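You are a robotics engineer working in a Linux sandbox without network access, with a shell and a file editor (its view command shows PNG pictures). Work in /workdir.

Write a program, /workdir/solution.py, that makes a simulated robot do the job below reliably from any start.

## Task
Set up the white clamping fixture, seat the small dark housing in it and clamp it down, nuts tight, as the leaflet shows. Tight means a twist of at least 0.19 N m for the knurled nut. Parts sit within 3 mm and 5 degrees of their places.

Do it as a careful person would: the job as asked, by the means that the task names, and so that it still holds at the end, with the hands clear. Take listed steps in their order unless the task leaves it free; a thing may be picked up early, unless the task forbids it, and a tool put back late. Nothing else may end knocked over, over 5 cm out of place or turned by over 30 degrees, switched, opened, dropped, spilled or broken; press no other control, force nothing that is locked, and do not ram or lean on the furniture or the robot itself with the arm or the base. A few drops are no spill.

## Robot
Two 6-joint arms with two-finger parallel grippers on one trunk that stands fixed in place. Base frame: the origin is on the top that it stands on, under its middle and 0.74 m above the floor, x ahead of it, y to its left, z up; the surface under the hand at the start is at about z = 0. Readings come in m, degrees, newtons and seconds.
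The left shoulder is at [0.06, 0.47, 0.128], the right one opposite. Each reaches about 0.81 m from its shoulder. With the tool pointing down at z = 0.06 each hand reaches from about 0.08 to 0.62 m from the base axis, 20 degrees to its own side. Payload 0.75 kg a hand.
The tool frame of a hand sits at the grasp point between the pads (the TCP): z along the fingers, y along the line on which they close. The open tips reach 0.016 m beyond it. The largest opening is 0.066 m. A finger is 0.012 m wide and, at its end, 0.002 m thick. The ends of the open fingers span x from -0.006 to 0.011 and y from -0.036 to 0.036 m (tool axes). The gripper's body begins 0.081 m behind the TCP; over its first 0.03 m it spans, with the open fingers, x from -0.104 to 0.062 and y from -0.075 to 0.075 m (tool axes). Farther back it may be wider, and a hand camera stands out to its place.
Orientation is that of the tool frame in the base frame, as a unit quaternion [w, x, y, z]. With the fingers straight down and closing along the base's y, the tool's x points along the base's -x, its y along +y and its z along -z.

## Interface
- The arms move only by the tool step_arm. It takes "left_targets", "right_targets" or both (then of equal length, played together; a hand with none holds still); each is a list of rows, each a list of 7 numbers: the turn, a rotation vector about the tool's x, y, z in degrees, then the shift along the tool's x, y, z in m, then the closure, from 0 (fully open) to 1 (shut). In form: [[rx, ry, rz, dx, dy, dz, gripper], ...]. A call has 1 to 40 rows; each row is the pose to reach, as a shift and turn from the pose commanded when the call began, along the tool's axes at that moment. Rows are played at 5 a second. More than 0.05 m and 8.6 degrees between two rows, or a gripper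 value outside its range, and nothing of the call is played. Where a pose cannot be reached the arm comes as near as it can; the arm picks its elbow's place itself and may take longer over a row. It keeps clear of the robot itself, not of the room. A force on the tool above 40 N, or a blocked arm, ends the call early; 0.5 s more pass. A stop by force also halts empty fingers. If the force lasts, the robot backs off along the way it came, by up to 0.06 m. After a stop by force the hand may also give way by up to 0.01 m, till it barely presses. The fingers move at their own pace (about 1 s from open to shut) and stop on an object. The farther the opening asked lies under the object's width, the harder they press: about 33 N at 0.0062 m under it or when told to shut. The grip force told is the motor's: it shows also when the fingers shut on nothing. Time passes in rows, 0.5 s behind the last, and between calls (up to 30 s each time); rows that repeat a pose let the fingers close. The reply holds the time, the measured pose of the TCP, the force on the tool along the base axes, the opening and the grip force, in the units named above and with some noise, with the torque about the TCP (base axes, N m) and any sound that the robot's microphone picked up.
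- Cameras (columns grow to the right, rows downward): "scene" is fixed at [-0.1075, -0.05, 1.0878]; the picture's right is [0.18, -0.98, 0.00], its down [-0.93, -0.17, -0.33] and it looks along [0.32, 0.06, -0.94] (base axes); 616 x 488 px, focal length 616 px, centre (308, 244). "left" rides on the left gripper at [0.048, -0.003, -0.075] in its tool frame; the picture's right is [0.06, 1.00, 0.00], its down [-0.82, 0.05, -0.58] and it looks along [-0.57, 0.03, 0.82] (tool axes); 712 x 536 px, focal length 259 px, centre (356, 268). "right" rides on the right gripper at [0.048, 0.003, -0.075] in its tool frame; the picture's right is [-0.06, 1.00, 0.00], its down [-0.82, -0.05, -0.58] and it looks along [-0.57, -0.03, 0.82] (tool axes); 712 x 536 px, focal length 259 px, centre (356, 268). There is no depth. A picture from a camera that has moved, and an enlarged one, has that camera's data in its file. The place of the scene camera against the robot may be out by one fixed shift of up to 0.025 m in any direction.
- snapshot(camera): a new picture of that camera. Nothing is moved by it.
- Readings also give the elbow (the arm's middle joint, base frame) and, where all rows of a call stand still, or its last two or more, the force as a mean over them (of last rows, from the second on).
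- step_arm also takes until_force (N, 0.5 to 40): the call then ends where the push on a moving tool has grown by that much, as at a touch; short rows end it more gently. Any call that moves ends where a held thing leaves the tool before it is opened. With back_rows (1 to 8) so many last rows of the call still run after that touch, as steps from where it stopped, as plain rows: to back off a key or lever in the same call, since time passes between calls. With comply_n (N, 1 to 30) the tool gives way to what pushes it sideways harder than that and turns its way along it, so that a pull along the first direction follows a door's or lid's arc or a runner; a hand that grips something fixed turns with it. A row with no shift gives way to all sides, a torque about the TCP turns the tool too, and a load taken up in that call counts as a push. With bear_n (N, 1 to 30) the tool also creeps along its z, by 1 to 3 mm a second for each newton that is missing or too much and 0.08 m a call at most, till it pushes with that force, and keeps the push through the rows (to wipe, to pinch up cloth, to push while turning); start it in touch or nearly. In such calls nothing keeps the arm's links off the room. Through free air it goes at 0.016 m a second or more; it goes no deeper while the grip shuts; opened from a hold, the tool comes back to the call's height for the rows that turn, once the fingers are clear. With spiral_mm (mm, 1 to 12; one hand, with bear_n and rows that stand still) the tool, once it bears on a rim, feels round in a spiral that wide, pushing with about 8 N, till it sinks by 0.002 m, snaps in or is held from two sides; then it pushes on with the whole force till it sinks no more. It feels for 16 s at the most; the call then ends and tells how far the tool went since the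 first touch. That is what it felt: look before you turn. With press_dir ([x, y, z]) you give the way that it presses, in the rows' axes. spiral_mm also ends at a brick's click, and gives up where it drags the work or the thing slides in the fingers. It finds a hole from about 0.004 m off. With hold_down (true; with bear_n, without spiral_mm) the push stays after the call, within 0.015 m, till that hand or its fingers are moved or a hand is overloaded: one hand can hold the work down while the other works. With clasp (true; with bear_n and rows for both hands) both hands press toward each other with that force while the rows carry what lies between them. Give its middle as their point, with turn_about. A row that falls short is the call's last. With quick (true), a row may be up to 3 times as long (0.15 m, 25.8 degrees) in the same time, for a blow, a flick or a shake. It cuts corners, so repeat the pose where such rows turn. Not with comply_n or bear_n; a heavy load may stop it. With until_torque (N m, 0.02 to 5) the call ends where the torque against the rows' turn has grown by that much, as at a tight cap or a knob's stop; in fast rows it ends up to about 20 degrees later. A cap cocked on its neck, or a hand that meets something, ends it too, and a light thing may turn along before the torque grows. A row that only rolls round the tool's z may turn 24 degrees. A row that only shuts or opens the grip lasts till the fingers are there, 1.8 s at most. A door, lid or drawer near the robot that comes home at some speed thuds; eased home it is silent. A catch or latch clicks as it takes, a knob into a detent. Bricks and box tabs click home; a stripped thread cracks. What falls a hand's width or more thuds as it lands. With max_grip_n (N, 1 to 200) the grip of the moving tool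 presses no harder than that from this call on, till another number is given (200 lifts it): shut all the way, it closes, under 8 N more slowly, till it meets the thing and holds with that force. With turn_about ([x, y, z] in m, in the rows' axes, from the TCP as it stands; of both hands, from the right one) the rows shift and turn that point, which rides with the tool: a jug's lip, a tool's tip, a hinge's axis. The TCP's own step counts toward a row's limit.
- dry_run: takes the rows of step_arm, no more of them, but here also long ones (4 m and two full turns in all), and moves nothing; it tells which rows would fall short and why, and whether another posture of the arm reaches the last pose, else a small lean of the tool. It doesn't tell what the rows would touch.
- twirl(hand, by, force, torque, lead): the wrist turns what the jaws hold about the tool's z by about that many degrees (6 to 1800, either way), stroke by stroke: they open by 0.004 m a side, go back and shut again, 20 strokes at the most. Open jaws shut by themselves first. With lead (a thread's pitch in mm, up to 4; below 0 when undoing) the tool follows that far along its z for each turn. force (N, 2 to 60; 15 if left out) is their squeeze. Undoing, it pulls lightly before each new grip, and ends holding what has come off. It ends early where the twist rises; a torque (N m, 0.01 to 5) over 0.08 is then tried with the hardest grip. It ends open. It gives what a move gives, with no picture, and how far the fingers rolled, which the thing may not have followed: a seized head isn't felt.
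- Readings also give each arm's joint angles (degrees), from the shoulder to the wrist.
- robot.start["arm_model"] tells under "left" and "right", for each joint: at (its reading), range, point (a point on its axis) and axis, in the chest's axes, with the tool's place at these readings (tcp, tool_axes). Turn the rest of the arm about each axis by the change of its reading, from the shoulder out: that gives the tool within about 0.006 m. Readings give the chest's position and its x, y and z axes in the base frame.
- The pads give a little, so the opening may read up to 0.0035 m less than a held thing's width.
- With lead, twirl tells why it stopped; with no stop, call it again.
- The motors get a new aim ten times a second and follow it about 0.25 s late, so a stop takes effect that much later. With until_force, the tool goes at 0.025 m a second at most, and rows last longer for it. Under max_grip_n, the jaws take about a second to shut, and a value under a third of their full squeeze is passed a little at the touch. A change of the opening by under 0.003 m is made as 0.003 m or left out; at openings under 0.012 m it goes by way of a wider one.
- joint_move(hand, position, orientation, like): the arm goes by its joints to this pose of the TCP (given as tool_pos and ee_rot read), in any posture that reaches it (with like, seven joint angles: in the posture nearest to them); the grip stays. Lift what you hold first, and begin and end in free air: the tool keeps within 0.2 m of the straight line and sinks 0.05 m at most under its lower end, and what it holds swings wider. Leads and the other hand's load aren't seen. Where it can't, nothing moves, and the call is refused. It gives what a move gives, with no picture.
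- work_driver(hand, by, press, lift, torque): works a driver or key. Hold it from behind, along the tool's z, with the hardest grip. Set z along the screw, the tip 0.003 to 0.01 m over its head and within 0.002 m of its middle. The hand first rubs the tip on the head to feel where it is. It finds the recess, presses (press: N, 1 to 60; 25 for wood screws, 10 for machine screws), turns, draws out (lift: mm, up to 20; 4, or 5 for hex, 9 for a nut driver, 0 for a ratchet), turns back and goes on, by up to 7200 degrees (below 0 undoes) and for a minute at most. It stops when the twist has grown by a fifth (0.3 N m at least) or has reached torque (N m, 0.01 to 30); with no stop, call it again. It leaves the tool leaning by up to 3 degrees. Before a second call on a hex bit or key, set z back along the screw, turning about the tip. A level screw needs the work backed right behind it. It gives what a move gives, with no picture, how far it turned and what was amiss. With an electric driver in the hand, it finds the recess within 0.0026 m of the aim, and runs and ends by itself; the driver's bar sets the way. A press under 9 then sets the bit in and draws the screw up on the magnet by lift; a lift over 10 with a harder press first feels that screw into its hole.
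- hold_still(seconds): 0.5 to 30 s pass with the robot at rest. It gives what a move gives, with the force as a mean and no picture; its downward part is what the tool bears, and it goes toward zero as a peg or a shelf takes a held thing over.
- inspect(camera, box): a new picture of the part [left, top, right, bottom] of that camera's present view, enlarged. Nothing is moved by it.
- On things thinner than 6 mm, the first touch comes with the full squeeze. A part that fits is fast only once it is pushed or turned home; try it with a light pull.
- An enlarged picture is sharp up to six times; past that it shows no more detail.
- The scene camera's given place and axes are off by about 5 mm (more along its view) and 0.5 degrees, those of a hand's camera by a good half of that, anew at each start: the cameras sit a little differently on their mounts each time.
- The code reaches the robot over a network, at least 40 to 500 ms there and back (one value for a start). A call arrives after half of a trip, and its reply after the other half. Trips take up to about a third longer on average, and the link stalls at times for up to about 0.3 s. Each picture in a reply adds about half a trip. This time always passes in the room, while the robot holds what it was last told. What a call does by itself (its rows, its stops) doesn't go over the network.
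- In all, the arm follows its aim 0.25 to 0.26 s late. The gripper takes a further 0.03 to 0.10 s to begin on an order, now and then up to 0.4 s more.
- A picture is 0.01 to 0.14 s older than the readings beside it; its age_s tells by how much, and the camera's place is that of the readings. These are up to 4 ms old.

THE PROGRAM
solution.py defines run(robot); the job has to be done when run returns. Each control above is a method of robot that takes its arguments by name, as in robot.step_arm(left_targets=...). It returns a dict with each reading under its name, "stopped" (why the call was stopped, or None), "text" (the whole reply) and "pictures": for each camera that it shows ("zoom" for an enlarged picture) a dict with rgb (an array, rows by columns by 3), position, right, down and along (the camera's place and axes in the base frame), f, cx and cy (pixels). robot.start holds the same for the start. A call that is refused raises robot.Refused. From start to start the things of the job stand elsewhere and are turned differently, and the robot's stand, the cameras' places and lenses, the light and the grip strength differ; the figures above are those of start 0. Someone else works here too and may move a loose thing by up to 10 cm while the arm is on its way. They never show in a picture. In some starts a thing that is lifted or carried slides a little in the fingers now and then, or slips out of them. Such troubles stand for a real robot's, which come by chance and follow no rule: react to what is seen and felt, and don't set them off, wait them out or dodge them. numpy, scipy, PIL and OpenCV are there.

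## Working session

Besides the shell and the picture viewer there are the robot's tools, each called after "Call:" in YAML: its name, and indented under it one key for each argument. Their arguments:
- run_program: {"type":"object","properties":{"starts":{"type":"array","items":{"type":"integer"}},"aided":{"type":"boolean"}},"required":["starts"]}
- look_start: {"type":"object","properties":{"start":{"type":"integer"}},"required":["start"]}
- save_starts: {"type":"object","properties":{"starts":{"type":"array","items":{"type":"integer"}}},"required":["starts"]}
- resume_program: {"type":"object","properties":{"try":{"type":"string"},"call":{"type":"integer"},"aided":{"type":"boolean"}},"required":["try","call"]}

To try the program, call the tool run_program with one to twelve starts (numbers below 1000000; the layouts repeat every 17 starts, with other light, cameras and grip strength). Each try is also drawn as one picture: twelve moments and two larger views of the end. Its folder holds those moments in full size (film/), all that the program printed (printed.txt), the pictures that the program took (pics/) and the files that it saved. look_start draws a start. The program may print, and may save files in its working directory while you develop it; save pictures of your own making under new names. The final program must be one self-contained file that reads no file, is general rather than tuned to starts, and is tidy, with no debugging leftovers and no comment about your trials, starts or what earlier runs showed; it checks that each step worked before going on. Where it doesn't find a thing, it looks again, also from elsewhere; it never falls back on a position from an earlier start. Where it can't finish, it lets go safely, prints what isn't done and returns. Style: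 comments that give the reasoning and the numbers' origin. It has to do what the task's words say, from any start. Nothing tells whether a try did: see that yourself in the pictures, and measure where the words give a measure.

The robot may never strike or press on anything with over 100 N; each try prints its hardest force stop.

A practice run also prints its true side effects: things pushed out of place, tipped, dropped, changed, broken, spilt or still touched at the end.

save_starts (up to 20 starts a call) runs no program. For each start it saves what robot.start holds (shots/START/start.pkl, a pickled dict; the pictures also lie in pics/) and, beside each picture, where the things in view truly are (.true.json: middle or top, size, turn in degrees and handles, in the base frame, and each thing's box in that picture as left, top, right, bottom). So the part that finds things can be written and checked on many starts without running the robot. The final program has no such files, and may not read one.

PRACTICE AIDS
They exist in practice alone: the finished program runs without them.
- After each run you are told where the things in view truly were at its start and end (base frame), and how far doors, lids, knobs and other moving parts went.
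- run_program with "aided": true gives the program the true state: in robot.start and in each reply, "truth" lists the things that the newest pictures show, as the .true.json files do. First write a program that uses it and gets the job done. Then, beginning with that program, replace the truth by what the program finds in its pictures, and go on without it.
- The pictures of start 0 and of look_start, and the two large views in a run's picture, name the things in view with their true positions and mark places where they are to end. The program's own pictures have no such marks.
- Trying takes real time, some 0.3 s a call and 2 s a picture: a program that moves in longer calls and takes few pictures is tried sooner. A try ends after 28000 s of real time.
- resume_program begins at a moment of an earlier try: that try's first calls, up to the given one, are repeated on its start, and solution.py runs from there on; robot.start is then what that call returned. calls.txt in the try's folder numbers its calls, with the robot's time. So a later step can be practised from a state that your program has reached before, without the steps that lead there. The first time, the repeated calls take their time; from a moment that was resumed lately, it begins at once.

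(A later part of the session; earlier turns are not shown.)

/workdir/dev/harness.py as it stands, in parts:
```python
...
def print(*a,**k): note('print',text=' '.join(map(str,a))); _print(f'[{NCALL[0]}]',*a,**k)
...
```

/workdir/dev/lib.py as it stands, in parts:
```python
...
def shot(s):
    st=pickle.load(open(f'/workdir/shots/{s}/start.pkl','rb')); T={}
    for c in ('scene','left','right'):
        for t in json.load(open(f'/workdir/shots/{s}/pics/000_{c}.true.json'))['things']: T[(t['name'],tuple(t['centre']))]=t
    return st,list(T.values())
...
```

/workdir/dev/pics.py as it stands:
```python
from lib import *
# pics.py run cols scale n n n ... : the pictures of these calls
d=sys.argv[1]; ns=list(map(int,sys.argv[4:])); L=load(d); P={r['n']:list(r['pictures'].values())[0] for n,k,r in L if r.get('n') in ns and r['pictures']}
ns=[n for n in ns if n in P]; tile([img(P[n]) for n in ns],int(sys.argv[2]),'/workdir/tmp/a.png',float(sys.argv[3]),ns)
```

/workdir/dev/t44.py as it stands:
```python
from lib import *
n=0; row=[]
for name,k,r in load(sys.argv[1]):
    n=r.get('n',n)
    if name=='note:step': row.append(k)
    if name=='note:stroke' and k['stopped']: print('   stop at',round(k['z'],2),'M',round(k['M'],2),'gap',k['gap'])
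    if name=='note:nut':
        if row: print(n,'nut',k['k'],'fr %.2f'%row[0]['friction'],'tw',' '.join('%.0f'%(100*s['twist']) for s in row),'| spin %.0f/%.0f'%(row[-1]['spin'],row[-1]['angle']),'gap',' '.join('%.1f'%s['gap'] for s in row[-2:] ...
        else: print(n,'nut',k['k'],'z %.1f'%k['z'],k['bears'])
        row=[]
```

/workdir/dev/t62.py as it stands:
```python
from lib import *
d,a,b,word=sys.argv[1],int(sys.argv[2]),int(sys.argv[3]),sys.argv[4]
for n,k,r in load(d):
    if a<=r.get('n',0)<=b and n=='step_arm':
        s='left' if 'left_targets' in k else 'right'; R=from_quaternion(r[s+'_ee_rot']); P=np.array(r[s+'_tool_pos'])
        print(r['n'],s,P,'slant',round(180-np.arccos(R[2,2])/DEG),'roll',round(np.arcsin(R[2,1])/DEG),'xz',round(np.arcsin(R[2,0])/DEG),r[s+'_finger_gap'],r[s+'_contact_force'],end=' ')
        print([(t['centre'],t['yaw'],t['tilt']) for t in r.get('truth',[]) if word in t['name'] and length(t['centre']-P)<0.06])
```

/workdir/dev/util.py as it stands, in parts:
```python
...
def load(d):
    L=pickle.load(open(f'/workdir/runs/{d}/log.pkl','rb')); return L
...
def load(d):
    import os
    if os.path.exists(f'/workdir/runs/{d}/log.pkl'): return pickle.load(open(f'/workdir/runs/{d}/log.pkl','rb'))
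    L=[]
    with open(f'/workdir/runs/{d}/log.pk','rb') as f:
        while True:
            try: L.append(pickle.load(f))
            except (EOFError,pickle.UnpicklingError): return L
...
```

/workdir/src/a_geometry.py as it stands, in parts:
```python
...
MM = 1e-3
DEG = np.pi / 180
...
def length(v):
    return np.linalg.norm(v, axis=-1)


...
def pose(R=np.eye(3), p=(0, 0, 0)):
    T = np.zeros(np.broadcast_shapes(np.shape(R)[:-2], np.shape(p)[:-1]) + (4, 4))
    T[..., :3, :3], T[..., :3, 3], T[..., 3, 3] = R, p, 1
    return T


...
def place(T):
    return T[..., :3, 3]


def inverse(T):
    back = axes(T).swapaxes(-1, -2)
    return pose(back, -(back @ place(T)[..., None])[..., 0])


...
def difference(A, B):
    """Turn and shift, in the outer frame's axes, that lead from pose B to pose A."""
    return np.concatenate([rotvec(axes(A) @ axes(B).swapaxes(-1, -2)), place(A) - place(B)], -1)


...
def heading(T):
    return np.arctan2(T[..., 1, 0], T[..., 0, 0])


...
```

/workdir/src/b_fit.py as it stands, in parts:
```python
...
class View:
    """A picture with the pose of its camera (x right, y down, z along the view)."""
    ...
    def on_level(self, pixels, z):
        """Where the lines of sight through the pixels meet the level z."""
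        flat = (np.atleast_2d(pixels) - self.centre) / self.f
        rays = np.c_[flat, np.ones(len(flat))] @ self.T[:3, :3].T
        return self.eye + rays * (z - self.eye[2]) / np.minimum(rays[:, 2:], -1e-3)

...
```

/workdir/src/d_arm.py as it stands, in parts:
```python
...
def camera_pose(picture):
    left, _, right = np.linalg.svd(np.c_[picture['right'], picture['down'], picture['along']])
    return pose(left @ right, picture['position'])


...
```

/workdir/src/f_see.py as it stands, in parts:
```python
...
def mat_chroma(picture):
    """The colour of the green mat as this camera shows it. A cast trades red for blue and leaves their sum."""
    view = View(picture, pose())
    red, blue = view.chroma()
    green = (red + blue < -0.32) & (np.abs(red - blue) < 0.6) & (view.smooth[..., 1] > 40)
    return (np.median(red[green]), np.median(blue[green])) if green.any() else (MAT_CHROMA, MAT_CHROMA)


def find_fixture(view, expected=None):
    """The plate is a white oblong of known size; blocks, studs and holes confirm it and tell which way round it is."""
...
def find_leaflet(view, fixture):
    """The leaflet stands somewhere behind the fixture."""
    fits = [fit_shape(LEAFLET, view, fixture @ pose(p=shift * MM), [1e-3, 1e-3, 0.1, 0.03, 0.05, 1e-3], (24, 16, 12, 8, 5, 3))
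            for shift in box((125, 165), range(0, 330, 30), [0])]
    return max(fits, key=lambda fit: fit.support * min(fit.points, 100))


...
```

View /workdir/runs/027_start40/film.png

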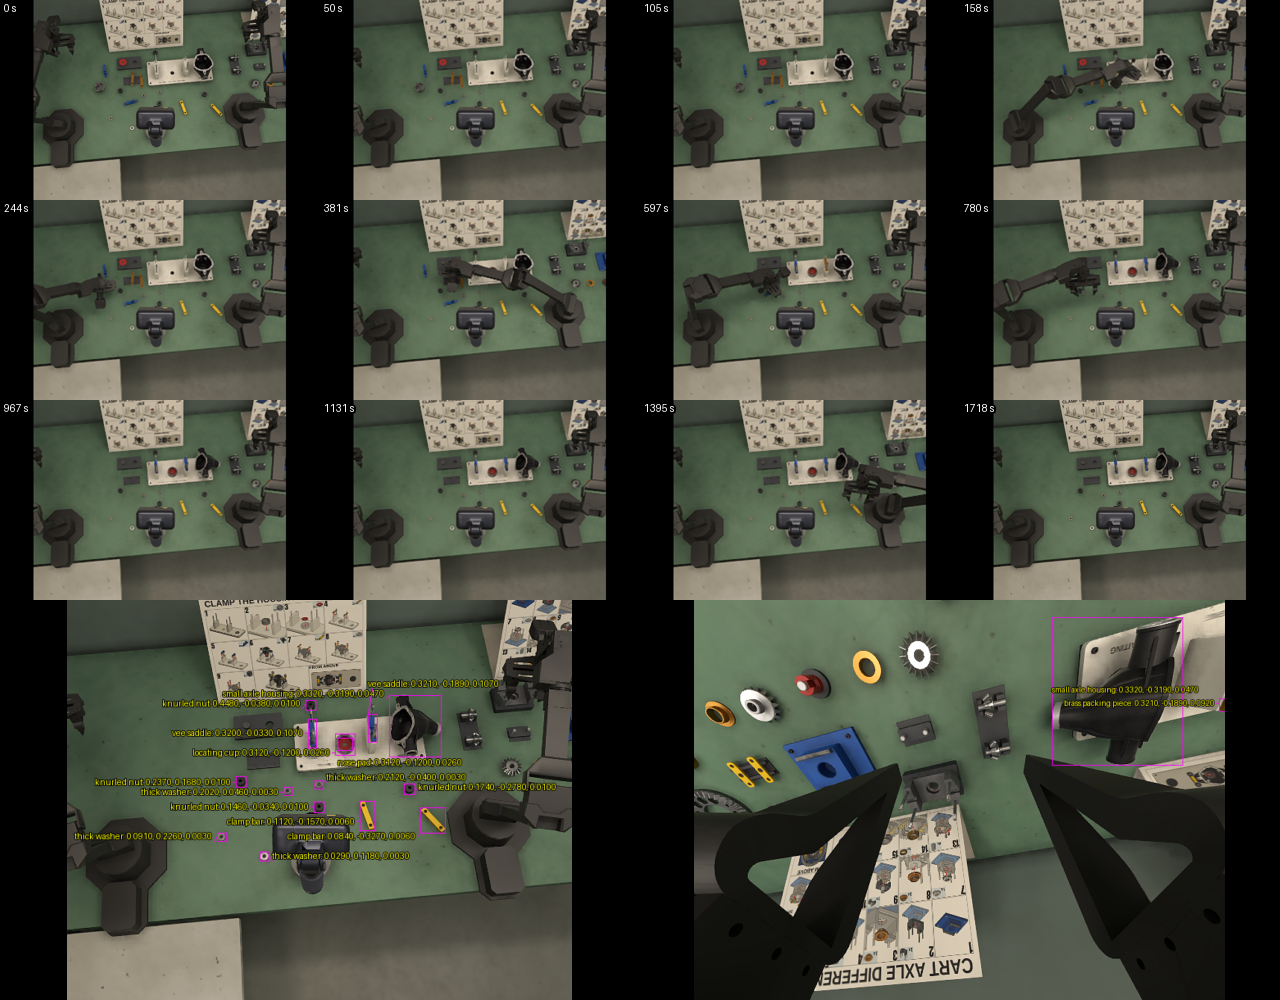

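```bash
cd /workdir/dev; python show.py 027_start40 44 66; python t62.py 027_start40 52 84 cup; python pics.py 027_start40 2 0.9 57 58 62 63
```

```text
44 trim (0.14)(0.33,-0.11)
45 lower short=0.498 F=0.4
46 grip locating cup off (0.6,0.9,-0.1)(0.8,-0.2,0.4) gap 53.6 F 32.5 [1.8, -2.1, 3.9]
49 load locating cup change (0.3,-0.9,-0.1)(-0.2,0.0,-0.2) sup 0.94 gap 53.6
49 plan locating cup left cost 2.2 relay 3.2 slant 20
52 load locating cup change (-0.4,-0.0,-0.1)(-0.1,0.1,-0.1) sup 0.93 gap 53.6
53 aim locating cup local (-0.0,0.1,0.0)(1.1,-0.8,0.5) sup 0.82 n 435
55 trim (0.01)(0.26,-2.19)
56 trim (-0.10)(-0.68,1.25)
57 trim (-0.10)(0.32,-1.74)
58 trim (-0.02)(-0.28,0.85)
59 trim (-0.03)(-0.13,0.45)
60 lower short=7.502 F=6.4
60 enter locating cup short 4.0 off (-0.1,-0.0,0.1)(0.9,-1.2,8.5) F [-2.1, 2.2, 6.4]
62 load locating cup change (0.5,-4.5,0.4)(-1.9,-0.3,-1.0) sup 0.95 gap 53.6
63 aim locating cup local (0.0,0.1,0.1)(0.8,-0.7,-0.0) sup 0.79 n 395
64 trim (0.21)(-2.66,0.07)
65 trim (0.04)(-2.18,0.49)
66 trim (0.35)(-0.94,0.62)
54 left [ 0.306 -0.117  0.068] slant 21 roll -3 xz 21 0.0536 [-2.9, 6.6, -2.8] [([0.312, -0.121, 0.052], -67.0, 1)]
55 left [ 0.306 -0.115  0.049] slant 20 roll -4 xz 20 0.0536 [0.6, -2.4, -1.5] [([0.312, -0.118, 0.033], -68.0, 0)]
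56 left [ 0.307 -0.119  0.052] slant 21 roll -3 xz 21 0.0536 [1.6, -2.9, -1.8] [([0.313, -0.122, 0.036], -67.0, 1)]
57 left [ 0.306 -0.116  0.048] slant 21 roll -4 xz 20 0.0536 [0.1, -0.4, -1.9] [([0.312, -0.119, 0.032], -67.0, 0)]
58 left [ 0.306 -0.118  0.049] slant 21 roll -3 xz 21 0.0536 [-0.1, -2.3, 0.5] [([0.312, -0.121, 0.034], -68.0, 1)]
59 left [ 0.306 -0.118  0.049] slant 21 roll -3 xz 21 0.0536 [1.9, -3.0, -1.6] [([0.312, -0.121, 0.034], -68.0, 1)]
60 left [ 0.307 -0.118  0.05 ] slant 21 roll -3 xz 21 0.0536 [-2.1, 2.2, 6.4] [([0.313, -0.121, 0.034], -67.0, 1)]
61 left [ 0.306 -0.117  0.059] slant 20 roll -3 xz 20 0.0536 [-0.9, 0.4, -2.2] [([0.312, -0.12, 0.043], -68.0, 3)]
64 left [ 0.307 -0.118  0.051] slant 25 roll -3 xz 25 0.0536 [3.5, -8.9, -3.1] [([0.315, -0.121, 0.035], -68.0, 2)]
65 left [ 0.307 -0.118  0.051] slant 25 roll -3 xz 25 0.0536 [7.0, -11.6, -2.4] [([0.314, -0.121, 0.036], -68.0, 2)]
66 left [ 0.306 -0.118  0.051] slant 25 roll -2 xz 25 0.0536 [6.9, -11.7, -3.7] [([0.313, -0.121, 0.036], -68.0, 2)]
67 left [ 0.306 -0.118  0.051] slant 25 roll -2 xz 25 0.0536 [7.0, -13.3, -4.4] [([0.313, -0.121, 0.036], -68.0, 2)]
68 left [ 0.306 -0.118  0.051] slant 25 roll -2 xz 25 0.0536 [5.9, -11.2, -3.3] [([0.312, -0.121, 0.036], -68.0, 2)]
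69 left [ 0.306 -0.118  0.051] slant 25 roll -2 xz 25 0.0536 [8.3, -15.3, -9.2] [([0.313, -0.121, 0.036], -68.0, 2)]
70 left [ 0.306 -0.118  0.049] slant 25 roll -2 xz 25 0.0536 [3.3, -5.3, 7.4] [([0.313, -0.122, 0.034], -67.0, 2)]
71 left [ 0.305 -0.118  0.055] slant 24 roll -2 xz 24 0.0536 [7.6, -10.8, -13.5] [([0.312, -0.121, 0.04], -67.0, 1)]
74 left [ 0.309 -0.119  0.058] slant 26 roll -3 xz 26 0.0536 [7.1, -15.2, 2.0] [([0.316, -0.122, 0.042], -67.0, 3)]
75 left [ 0.307 -0.119  0.057] slant 26 roll -3 xz 26 0.0536 [12.1, -21.3, -3.2] [([0.314, -0.122, 0.042], -68.0, 2)]
76 left [ 0.307 -0.119  0.057] slant 26 roll -2 xz 26 0.0536 [15.6, -29.1, -4.0] [([0.314, -0.122, 0.042], -68.0, 2)]
77 left [ 0.306 -0.119  0.058] slant 26 roll -2 xz 26 0.0536 [14.2, -26.5, -4.8] [([0.314, -0.122, 0.042], -68.0, 2)]
78 left [ 0.306 -0.119  0.057] slant 26 roll -2 xz 26 0.0536 [17.8, -32.0, -4.5] [([0.313, -0.123, 0.042], -68.0, 2)]
79 left [ 0.306 -0.119  0.058] slant 26 roll -2 xz 26 0.0536 [0.0, -0.5, -2.2] [([0.313, -0.123, 0.043], -68.0, 3)]
80 left [ 0.306 -0.12   0.05 ] slant 25 roll -2 xz 25 0.0536 [-0.3, 0.7, -2.4] [([0.313, -0.123, 0.035], -67.0, 2)]
81 left [ 0.306 -0.12   0.05 ] slant 26 roll -2 xz 26 0.0536 [-1.7, 2.7, -2.2] [([0.313, -0.124, 0.035], -68.0, 3)]
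82 left [ 0.307 -0.121  0.05 ] slant 26 roll -2 xz 26 0.0536 [-0.8, 3.7, -0.5] [([0.314, -0.124, 0.035], -67.0, 3)]
83 left [ 0.307 -0.122  0.05 ] slant 26 roll -2 xz 26 0.0536 [-0.1, 0.9, -0.3] [([0.314, -0.126, 0.035], -68.0, 3)]
84 left [ 0.307 -0.122  0.059] slant 25 roll -2 xz 25 0.0536 [1.5, -3.2, -2.8] [([0.314, -0.126, 0.043], -68.0, 2)]
```

View /workdir/tmp/a.png

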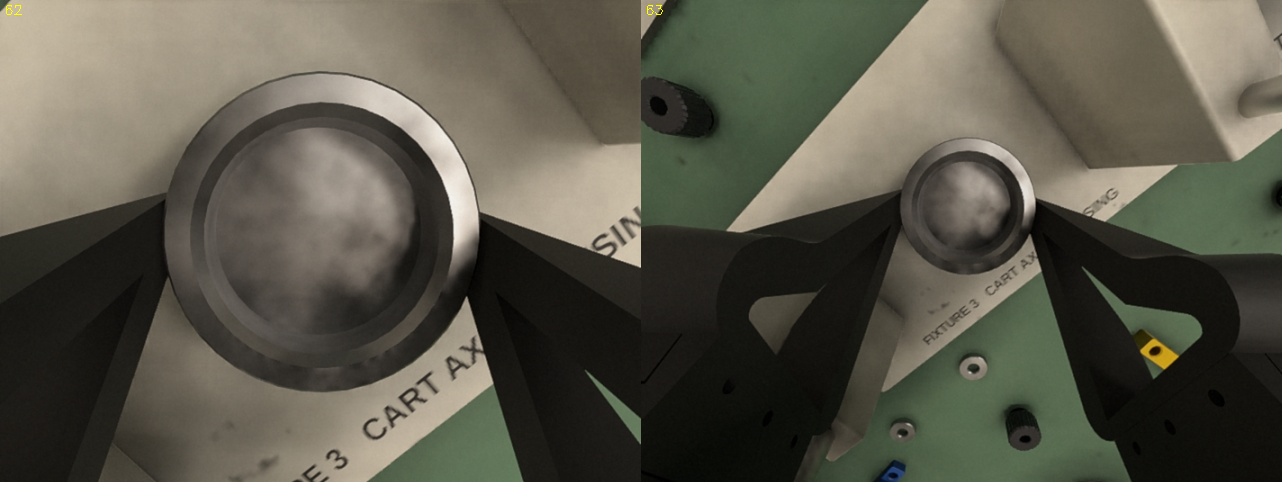

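```bash
cd /workdir; for d in runs/01[5-9]* runs/02*; do n=$(grep -c "slipped out" $d/printed.txt); echo -n "$(basename $d):"; grep "slipped out" $d/printed.txt | sed -E 's/^\[([0-9]+)\].*the (.*) slipped.*/\2@\1/' | tr '\n' ';'; echo; done | awk -F: '{t++; if($2!="") print} END{print t" runs"}'
```

```text
021_start11:vee saddle@250;
023_start17:knurled nut@809;
023_start20:nose pad@106;
023_start21:clamp bar@386;
023_start23:packing piece@122;vee saddle@245;clamp bar@419;clamp bar@472;
023_start32:packing piece@151;
027_start36:thick washer@463;knurled nut@643;knurled nut@665;
027_start40:housing@327;
027_start41:packing piece@197;packing piece@221;knurled nut@709;
027_start47:packing piece@118;
027_start50:clamp bar@322;
62 runs
```

```bash
cd /workdir/dev; python t44.py 027_start41 | cut -c1-220; python show.py 027_start41 600 800 checkpoint print confirm nut
```

```text
610 nut 0 z 161.5 False
655 nut 1 z 161.5 False
700 nut 2 z 161.5 False
763 nut 3 z 161.5 False
775 nut 0 z 160.5 False
783 nut 3 z 160.5 False
791 nut 1 z 160.5 False
800 nut 2 z 160.5 False
   stop at 159.94 M -0.2 gap 23.2
821 nut 0 fr 0.03 tw 7 10 18 11 18 27 28 | spin 27/28 gap 23.2 23.2 yaw [] [] F [-2.8, 3.3, 0.1]
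831 nut 3 z 159.5 False
   stop at 160.42 M -0.2 gap 23.2
851 nut 1 fr 0.03 tw 11 19 19 20 20 24 22 31 | spin 30/32 gap 23.2 23.2 yaw [53.0] [28.0] F [-0.9, -0.1, -0.9]
864 nut 2 z 159.5 False
876 nut 0 fr 0.02 tw 22 33 | spin 7/8 gap 23.2 23.2 yaw [] [] F [-1.9, 1.7, -0.3]
888 nut 3 z 158.5 False
905 nut 1 fr 0.04 tw 11 24 22 26 30 | spin 19/20 gap 23.2 23.2 yaw [28.0] [16.0] F [0.8, -3.0, 1.7]
   stop at 158.71 M 0.02 gap 23.900000000000002
931 nut 2 fr 0.03 tw 12 13 13 16 15 14 11 17 12 -9 1 11 14 24 39 | spin 58/60 gap 23.2 23.4 yaw [138.0] [109.0] F [-1.5, -4.4, 0.2]
943 nut 0 fr -0.02 tw 24 40 | spin 7/8 gap 23.2 23.4 yaw [] [] F [1.4, -3.3, 5.7]
952 nut 3 z 157.5 False
963 nut 1 fr 0.02 tw 23 31 | spin 7/8 gap 23.2 23.2 yaw [19.0] [15.0] F [1.5, -2.7, 7.0]
976 nut 2 fr 0.01 tw 13 44 | spin 7/8 gap 23.2 23.6 yaw [111.0] [109.0] F [1.5, 1.0, 0.4]
986 nut 0 fr 0.04 tw 18 29 | spin 7/8 gap 23.4 23.4 yaw [] [] F [-2.3, 4.8, -0.3]
994 nut 3 z 156.5 False
1007 nut 1 fr 0.02 tw 23 20 33 | spin 11/12 gap 23.2 23.2 yaw [19.0] [12.0] F [0.6, -2.1, 1.4]
1019 nut 2 fr 0.03 tw 13 42 | spin 7/8 gap 23.2 23.4 yaw [111.0] [109.0] F [2.2, 2.3, -0.2]
1030 nut 0 fr 0.01 tw 16 36 | spin 7/8 gap 23.4 23.4 yaw [] [] F [1.7, -1.5, -0.5]
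1037 nut 3 z 155.5 False
1054 nut 1 fr 0.02 tw 11 33 | spin 7/8 gap 23.2 23.2 yaw [15.0] [12.0] F [0.8, -1.1, 1.5]
1066 nut 2 fr 0.05 tw 13 42 | spin 7/8 gap 23.2 23.4 yaw [111.0] [109.0] F [3.2, 1.4, -0.7]
1079 nut 0 fr 0.02 tw 14 33 | spin 7/8 gap 23.2 23.2 yaw [] [] F [1.7, -2.5, 0.5]
1088 nut 3 z 154.5 False
1104 nut 1 fr 0.05 tw 15 26 27 31 | spin 15/16 gap 23.6 23.8 yaw [14.0] [10.0] F [0.2, -1.0, 3.4]
1116 nut 2 fr 0.05 tw 10 38 | spin 7/8 gap 23.2 23.6 yaw [111.0] [109.0] F [0.7, 0.1, 0.2]
1131 nut 0 fr 0.02 tw 16 35 | spin 7/8 gap 23.4 23.2 yaw [] [] F [-2.1, 1.5, 0.5]
1139 nut 3 z 153.5 False
1149 nut 1 fr 0.02 tw 37 | spin 3/4 gap 23.2 yaw [8.0] [8.0] F [0.6, -1.0, 1.3]
1158 nut 2 fr 0.05 tw 10 41 | spin 7/8 gap 23.2 23.6 yaw [111.0] [109.0] F [0.5, -0.2, -1.3]
1173 nut 0 fr 0.05 tw 11 36 | spin 7/8 gap 23.4 23.4 yaw [] [] F [-2.1, 0.3, -0.6]
1182 nut 3 z 152.5 False
1194 nut 1 fr 0.01 tw 27 32 | spin 7/8 gap 23.2 23.2 yaw [9.0] [8.0] F [1.7, -4.3, 5.7]
1205 nut 2 fr 0.03 tw 10 45 | spin 7/8 gap 23.2 23.4 yaw [111.0] [109.0] F [2.8, 1.3, 2.6]
610 nut k=0 z=161.502 angle=inf bears=False
610 checkpoint put on a knurled nut left 5 t 1221.5
635 confirm knurled nut sup 0.83 err (-0.2,-0.4,-0.6)(-0.9,-3.3,5.2) n 527
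655 nut k=1 z=161.502 angle=inf bears=False
655 checkpoint put on a knurled nut left 4 t 1342.9
680 confirm knurled nut sup 0.92 err (1.2,1.0,-0.1)(-1.6,-1.1,4.0) n 525
700 nut k=2 z=161.502 angle=inf bears=False
700 checkpoint put on a knurled nut left 3 t 1455.0
709 print Trying again: the knurled nut slipped out of the hand (stopped in row 6 (right hand): the held thing left the tool; the commanded pose is now the measured one).
743 confirm knurled nut sup 0.51 err (-2.0,-1.0,-2.0)(-1.5,-0.9,4.1) n 521
763 nut k=3 z=161.503 angle=inf bears=False
763 checkpoint tighten the nuts left 2 t 1597.9
775 nut k=0 z=160.501 angle=inf bears=False
783 nut k=3 z=160.502 angle=inf bears=False
791 nut k=1 z=160.502 angle=inf bears=False
800 nut k=2 z=160.502 angle=inf bears=False
```

```bash
cd /workdir/dev; python show.py 027_start41 700 765 | cut -c1-200;  python t62.py 027_start41 736 765 nut | cut -c1-200; python t62.py 027_start41 776 783 nut| cut -c1-200; python t62.py 027_start41 880 888 nut| cut -c1-200; python pics.py 027_start41 3 0.6 720 729 734 738 742 743
```

```text
700 nut k=2 z=161.502 angle=inf bears=False
700 checkpoint put on a knurled nut left 3 t 1455.0
702 pick knurled nut moved (-0.5,0.3,4.5)(-0.6,0.0,1.1) at (484,-69,1) slant 9
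703 trim (0.03)(0.36,-0.55)
704 lower short=-3.22 F=0.8
705 grip knurled nut off (-0.9,0.7,0.1)(-0.6,0.4,-2.8) gap 24.5 F 28.8 [-3.0, -2.1, 0.4]
708 load knurled nut change (-0.5,-3.7,2.3)(-1.7,0.3,1.6) sup 0.90 gap 24.5
708 plan knurled nut right cost 0.2 relay 2.6 slant 5
709 step_arm stopped in row 6 (right hand): the held thing left the tool; the commanded pose is now the measured one
709 print Trying again: the knurled nut slipped out of the hand (stopped in row 6 (right hand): the held thing left the tool; the commanded pose is now the measured one).
723 pick knurled nut moved (0.1,0.5,-3.4)(-1.7,-1.6,0.1) at (504,-87,0) slant 9
724 trim (-0.04)(-1.48,0.22)
725 trim (0.12)(-0.29,-0.16)
726 lower short=2.196 F=-0.1
727 lower short=-0.87 F=-0.6
728 grip knurled nut off (-0.2,0.6,-0.2)(1.2,0.9,0.9) gap 24.8 F 29.2 [1.0, 0.1, 0.0]
731 load knurled nut change (-0.3,-3.3,1.3)(-2.7,-0.0,2.1) sup 0.84 gap 24.8
731 plan knurled nut right cost 0.2 relay 2.6 slant 5
733 load knurled nut change (1.1,0.6,-0.5)(0.2,-0.3,0.2) sup 0.78 gap 24.8
734 aim knurled nut local (0.1,-0.0,0.1)(-0.1,-0.2,0.2) sup 0.97 n 308
735 trim (-0.04)(-0.26,-0.91)
736 trim (0.02)(-0.22,0.25)
737 lower short=-1.997 F=-0.2
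737 enter knurled nut short -8.3 off (-2.0,1.8,-0.0)(-1.8,-0.1,2.5) F [1.0, 0.8, -0.2]
738 load knurled nut change (0.3,-0.0,2.2)(0.4,0.1,-0.7) sup 0.82 gap 24.8
738 seated knurled nut short -2.0 off (-2.0,1.8,-0.0)(-1.8,-0.1,2.5) F [1.0, 0.8, -0.2]
743 confirm knurled nut sup 0.51 err (-2.0,-1.0,-2.0)(-1.5,-0.9,4.1) n 521
744 trim (-0.00)(-0.09,-0.36)
745 trim (-0.02)(1.53,0.74)
746 trim (-0.02)(-0.87,0.03)
747 trim (-0.01)(0.19,0.23)
749 stroke z=167.192 tip=[ 346.738 -136.808  166.837] slant=0.139 gap=24.5 F=[ 0.5 -0.3 -0.7] M=0.05 stopped=None
751 stroke z=166.083 tip=[ 346.218 -136.258  166.916] slant=0.192 gap=23.2 F=[-1.  -1.  -0.5] M=0.03 stopped=None
753 stroke z=164.974 tip=[ 346.681 -136.686  167.001] slant=0.203 gap=23.0 F=[0.4 0.8 0. ] M=0.03 stopped=None
755 stroke z=163.866 tip=[ 347.117 -135.954  167.205] slant=0.328 gap=23.2 F=[0.3 1.1 0.1] M=0.03 stopped=None
757 stroke z=162.759 tip=[ 347.117 -136.544  167.443] slant=0.25 gap=23.0 F=[0.7 0.9 2. ] M=0.04 stopped=None
759 stroke z=161.651 tip=[ 346.806 -136.849  167.425] slant=0.149 gap=23.0 F=[-0.9 -1.5 -0.2] M=0.07 stopped=None
761 stroke z=161.503 tip=[ 346.645 -136.662  167.451] slant=0.156 gap=23.0 F=[0.4 0.4 0.5] M=0.07 stopped=None
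763 nut k=3 z=161.503 angle=inf bears=False
763 checkpoint tighten the nuts left 2 t 1597.9
765 trim (-0.17)(-1.56,0.99)
736 right [ 0.344 -0.147  0.2  ] slant 5 roll -2 xz -4 0.0248 [1.8, 0.7, -0.8] [([0.342, -0.139, 0.188], -115.0, 178)]
737 right [ 0.343 -0.146  0.188] slant 4 roll -3 xz -2 0.0248 [1.0, 0.8, -0.2] [([0.341, -0.139, 0.175], -115.0, 176), ([0.399, -0.139, 0.171], -130.0, 0)]
739 right [ 0.344 -0.147  0.188] slant 4 roll -3 xz -2 0.0338 [0.6, -0.6, -0.6] [([0.341, -0.139, 0.17], -114.0, 179), ([0.399, -0.139, 0.171], -130.0, 0)]
740 right [ 0.344 -0.146  0.221] slant 4 roll -3 xz -2 0.0338 [-0.3, -0.6, -0.6] [([0.341, -0.139, 0.17], -114.0, 179)]
741 right [ 0.343 -0.146  0.221] slant 4 roll -3 xz -2 0.0659 [-1.1, -1.6, -1.6] [([0.341, -0.139, 0.17], -114.0, 179)]
744 right [ 0.344 -0.146  0.213] slant 3 roll -1 xz 2 0.04 [0.1, -1.0, -0.5] [([0.341, -0.139, 0.17], -114.0, 179)]
745 right [ 0.343 -0.147  0.184] slant 3 roll -1 xz 3 0.04 [-1.4, -1.3, -0.4] [([0.341, -0.139, 0.17], -114.0, 179), ([0.399, -0.139, 0.171], -130.0, 0)]
746 right [ 0.345 -0.147  0.184] slant 3 roll -1 xz 2 0.04 [-0.2, 0.0, -0.2] [([0.341, -0.139, 0.17], -114.0, 179), ([0.399, -0.139, 0.171], -130.0, 0)]
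747 right [ 0.344 -0.147  0.184] slant 3 roll -1 xz 2 0.04 [-0.8, -0.8, -0.3] [([0.341, -0.139, 0.17], -114.0, 179), ([0.399, -0.139, 0.171], -130.0, 0)]
748 right [ 0.344 -0.146  0.184] slant 3 roll 2 xz -2 0.0245 [-1.1, -0.5, 0.0] [([0.341, -0.139, 0.17], -115.0, 179), ([0.399, -0.139, 0.171], -130.0, 0)]
749 right [ 0.345 -0.146  0.184] slant 3 roll 0 xz -3 0.0245 [0.5, -0.3, -0.7] [([0.341, -0.139, 0.17], -74.0, 179), ([0.399, -0.139, 0.171], -130.0, 0)]
750 right [ 0.344 -0.146  0.184] slant 2 roll 2 xz -2 0.0232 [-0.6, 0.1, 0.0] [([0.34, -0.139, 0.17], -80.0, 179), ([0.399, -0.139, 0.171], -130.0, 0)]
751 right [ 0.344 -0.146  0.184] slant 2 roll 0 xz -2 0.0232 [-1.0, -1.0, -0.5] [([0.341, -0.14, 0.17], -39.0, 179), ([0.399, -0.139, 0.171], -130.0, 0)]
752 right [ 0.344 -0.146  0.184] slant 2 roll 2 xz -2 0.023 [0.2, 1.7, 1.2] [([0.34, -0.139, 0.17], -36.0, 179), ([0.399, -0.139, 0.171], -130.0, 0)]
753 right [ 0.344 -0.146  0.185] slant 2 roll 0 xz -2 0.023 [0.4, 0.8, 0.0] [([0.341, -0.14, 0.17], 4.0, 179), ([0.399, -0.139, 0.171], -130.0, 0)]
754 right [ 0.345 -0.146  0.184] slant 2 roll 2 xz -2 0.0232 [0.0, 1.2, 0.6] [([0.341, -0.139, 0.17], 6.0, 179), ([0.399, -0.139, 0.171], -130.0, 0)]
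755 right [ 0.345 -0.145  0.185] slant 2 roll 0 xz -2 0.0232 [0.3, 1.1, 0.1] [([0.341, -0.14, 0.17], 47.0, 179), ([0.399, -0.139, 0.171], -130.0, 0)]
756 right [ 0.344 -0.147  0.185] slant 3 roll 2 xz -2 0.023 [-0.9, 0.5, 0.8] [([0.341, -0.14, 0.17], 53.0, 179), ([0.399, -0.139, 0.171], -130.0, 0)]
757 right [ 0.345 -0.146  0.185] slant 3 roll 0 xz -3 0.023 [0.7, 0.9, 2.0] [([0.342, -0.139, 0.17], 94.0, 179), ([0.399, -0.139, 0.171], -130.0, 0)]
758 right [ 0.345 -0.146  0.185] slant 3 roll 2 xz -2 0.023 [-0.5, -1.9, -0.6] [([0.341, -0.14, 0.17], 97.0, 179), ([0.399, -0.139, 0.171], -130.0, 0)]
759 right [ 0.345 -0.146  0.185] slant 3 roll 0 xz -3 0.023 [-0.9, -1.5, -0.2] [([0.341, -0.14, 0.17], 138.0, 179), ([0.399, -0.139, 0.171], -130.0, 0)]
760 right [ 0.345 -0.146  0.185] slant 3 roll 2 xz -2 0.023 [-0.2, -0.8, 1.4] [([0.342, -0.139, 0.17], 143.0, 179), ([0.399, -0.139, 0.171], -130.0, 0)]
761 right [ 0.344 -0.146  0.185] slant 3 roll 3 xz 0 0.023 [0.4, 0.4, 0.5] [([0.341, -0.139, 0.17], 101.0, 179), ([0.399, -0.139, 0.171], -130.0, 0)]
762 right [ 0.345 -0.146  0.185] slant 2 roll 2 xz 0 0.0391 [-0.6, -1.1, -1.3] [([0.341, -0.139, 0.17], 100.0, 179), ([0.399, -0.139, 0.171], -130.0, 0)]
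763 right [ 0.345 -0.147  0.211] slant 3 roll 3 xz 0 0.0391 [-1.7, -1.4, -2.6] [([0.341, -0.139, 0.17], 100.0, 179)]
764 right [ 0.271 -0.521  0.281] slant 2 roll -1 xz 2 0.0391 [0.4, 0.9, -0.4] []
765 left [0.4   0.015 0.205] slant 9 roll 1 xz -9 0.0392 [3.3, -5.3, 1.2] []
776 left [0.284 0.522 0.283] slant 2 roll 2 xz -1 0.0392 [0.5, 0.4, 0.3] []
777 right [ 0.346 -0.148  0.213] slant 2 roll -1 xz 2 0.0391 [-1.5, -1.6, -0.7] [([0.341, -0.139, 0.17], 100.0, 179)]
778 right [ 0.344 -0.146  0.215] slant 2 roll 0 xz 2 0.0391 [-0.8, -1.3, 0.3] [([0.341, -0.139, 0.17], 100.0, 179)]
779 right [ 0.344 -0.146  0.185] slant 3 roll -1 xz 3 0.0391 [-0.6, -1.7, -0.6] [([0.341, -0.139, 0.17], 100.0, 179), ([0.399, -0.139, 0.171], -130.0, 0)]
780 right [ 0.345 -0.145  0.185] slant 3 roll 2 xz -2 0.0232 [-0.4, -1.2, 0.1] [([0.341, -0.139, 0.17], 99.0, 179), ([0.399, -0.139, 0.171], -130.0, 0)]
781 right [ 0.344 -0.145  0.185] slant 3 roll -1 xz -2 0.0232 [1.5, -0.4, 1.2] [([0.341, -0.139, 0.17], 171.0, 179), ([0.399, -0.139, 0.171], -130.0, 0)]
782 right [ 0.345 -0.146  0.185] slant 3 roll -1 xz -2 0.0392 [-0.7, 0.3, 0.4] [([0.341, -0.139, 0.17], 170.0, 179), ([0.399, -0.139, 0.171], -130.0, 0)]
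783 right [ 0.345 -0.145  0.213] slant 2 roll -1 xz -2 0.0392 [-0.6, -0.5, -1.2] [([0.341, -0.139, 0.17], 170.0, 179)]
880 right [ 0.344 -0.147  0.214] slant 3 roll 1 xz 3 0.0394 [-0.2, -0.6, -1.0] [([0.342, -0.139, 0.174], -117.0, 174)]
881 right [ 0.346 -0.146  0.188] slant 2 roll -1 xz 2 0.0394 [1.5, 2.0, 1.9] [([0.342, -0.139, 0.174], -117.0, 174), ([0.399, -0.139, 0.169], 18.0, 0)]
882 right [ 0.343 -0.147  0.188] slant 3 roll -1 xz 3 0.0394 [-1.5, -0.4, -0.8] [([0.342, -0.139, 0.174], -117.0, 174), ([0.399, -0.139, 0.169], 18.0, 0)]
883 right [ 0.345 -0.146  0.188] slant 2 roll -1 xz 2 0.0394 [1.5, 2.1, 0.7] [([0.342, -0.139, 0.174], -117.0, 174), ([0.399, -0.139, 0.169], 18.0, 0)]
884 right [ 0.345 -0.146  0.188] slant 2 roll -1 xz 2 0.0394 [0.9, 0.1, 0.8] [([0.342, -0.139, 0.174], -117.0, 174), ([0.399, -0.139, 0.169], 18.0, 0)]
885 right [ 0.344 -0.146  0.188] slant 2 roll 1 xz -2 0.0245 [2.3, 1.8, 1.2] [([0.341, -0.138, 0.174], -116.0, 175), ([0.399, -0.139, 0.169], 18.0, 0)]
886 right [ 0.343 -0.145  0.188] slant 2 roll -1 xz -1 0.0232 [2.5, 2.7, 1.9] [([0.34, -0.14, 0.175], -56.0, 179), ([0.399, -0.139, 0.169], 18.0, 0)]
887 right [ 0.344 -0.146  0.188] slant 2 roll -1 xz -2 0.0392 [1.5, -0.4, -0.2] [([0.341, -0.139, 0.174], -56.0, 175), ([0.399, -0.139, 0.169], 18.0, 0)]
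888 right [ 0.345 -0.147  0.213] slant 3 roll -1 xz -2 0.0392 [0.1, -1.0, -0.2] [([0.341, -0.139, 0.174], -56.0, 175)]
```

View /workdir/tmp/a.png

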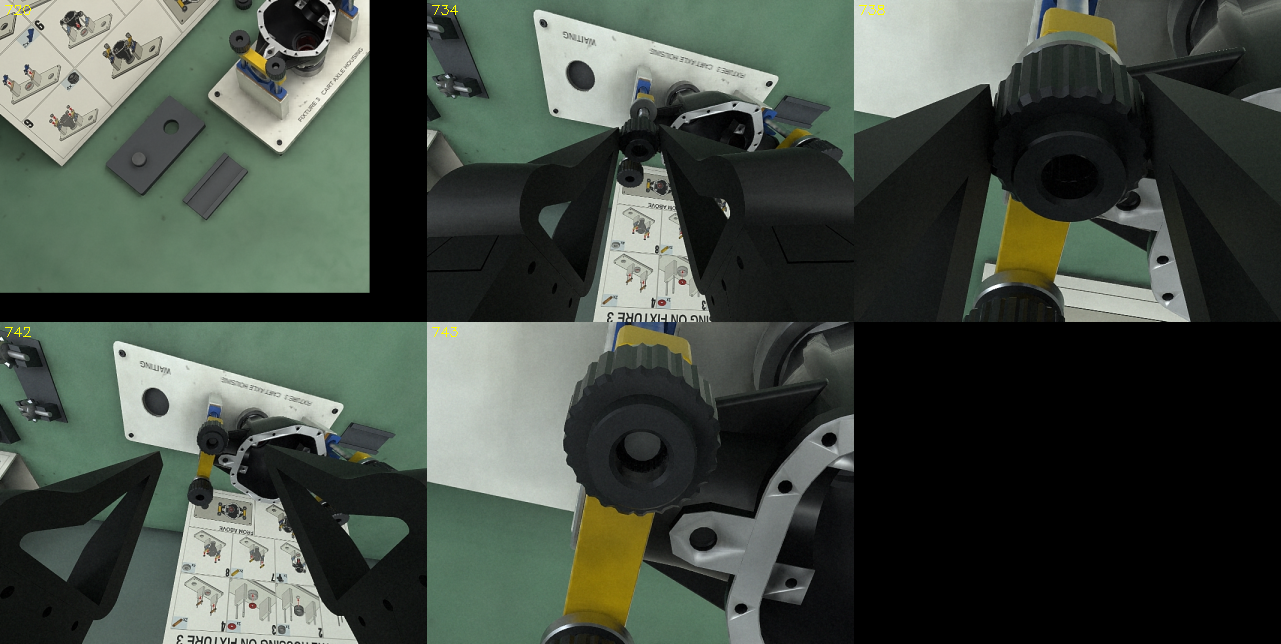

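```bash
cd /workdir/dev; cat > t65.py <<'E'
from lib import *
import os
from multiprocessing import Pool
def true_fixture(tr): return pose(p=np.array([t for t in tr if t['name']=='nose pad'][0]['centre'])*[1,1,0]+[-.08,-.257,0])
def boxerr(view,s):
    th=json.load(open(f'/workdir/shots/{s}/pics/000_scene.true.json'))['things']; e=[]
    for t in th:
        if t['name'] in('thick washer','knurled nut','nose pad'):
            b=np.array(t['box'],float); p=view.on_level((b[:2]+b[2:])/2-.5,t['centre'][2])[0]; e.append(length(p[:2]-t['centre'][:2]))
    return np.median(e)/MM
def one(s):
    st,tr=shot(s); F=true_fixture(shot(s%17)[1]); p=st['pictures']['scene']
    v=View(p,camera_pose(p),mat_chroma(p)); fit=find_fixture(v); d=difference(fit.T,F); T0=v.T; e0=boxerr(v,s)
    out=f'{s} L{s%17} cam {np.round(p["position"],2)} sup {fit.support:.2f} n {fit.points} off {np.round(d[:3]/DEG)} {np.round(d[3:]/MM)} raw {e0:.0f}'
    f2=find_fixture(v,F); v.T=F@inverse(f2.T)@T0; out+=f' | exp {f2.support:.2f} err {boxerr(v,s):.0f}'
    l=find_leaflet(v,F); out+=f' | leaflet {l.support:.2f} n {l.points} {np.round(place(inverse(F)@l.T)[:2]/MM)} {heading(l.T)/DEG:.0f}'
    return out
if __name__=='__main__':
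    S=sorted((int(x) for x in os.listdir('/workdir/shots')),key=lambda s:s%17)
    with Pool(2) as P:
        for o in P.imap(one,S): print(o,flush=True)
E
python -c "
import json;print(json.load(open('/workdir/shots/0/pics/000_scene.true.json'))['things'][0])"; OMP_NUM_THREADS=1 OPENBLAS_NUM_THREADS=1 python t65.py
```

```text
{'name': 'locating cup', 'centre': [0.271, 0.327, 0.015], 'size': [0.054, 0.054, 0.029], 'yaw': 95.0, 'tilt': 0, 'foot_top_z': [0.0, 0.029], 'box': [135, 182, 166, 212]}multiprocessing.pool.RemoteTraceback: 
"""
Traceback (most recent call last):
  File "/workdir/dev/t65.py", line 13, in one
    v=View(p,camera_pose(p),mat_chroma(p)); fit=find_fixture(v); d=difference(fit.T,F); T0=v.T; e0=boxerr(v,s)
                                                                                                   ~~~~~~^^^^^
  File "/workdir/dev/t65.py", line 9, in boxerr
    b=np.array(t['box'],float); p=view.on_level((b[:2]+b[2:])/2-.5,t['centre'][2])[0]; e.append(length(p[:2]-t['centre'][:2]))
               ~^^^^^^^
KeyError: 'box'
"""

The above exception was the direct cause of the following exception:

Traceback (most recent call last):
  File "/workdir/dev/t65.py", line 21, in <module>
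    for o in P.imap(one,S): print(o,flush=True)
             ~~~~~~^^^^^^^
KeyError: 'box'
```

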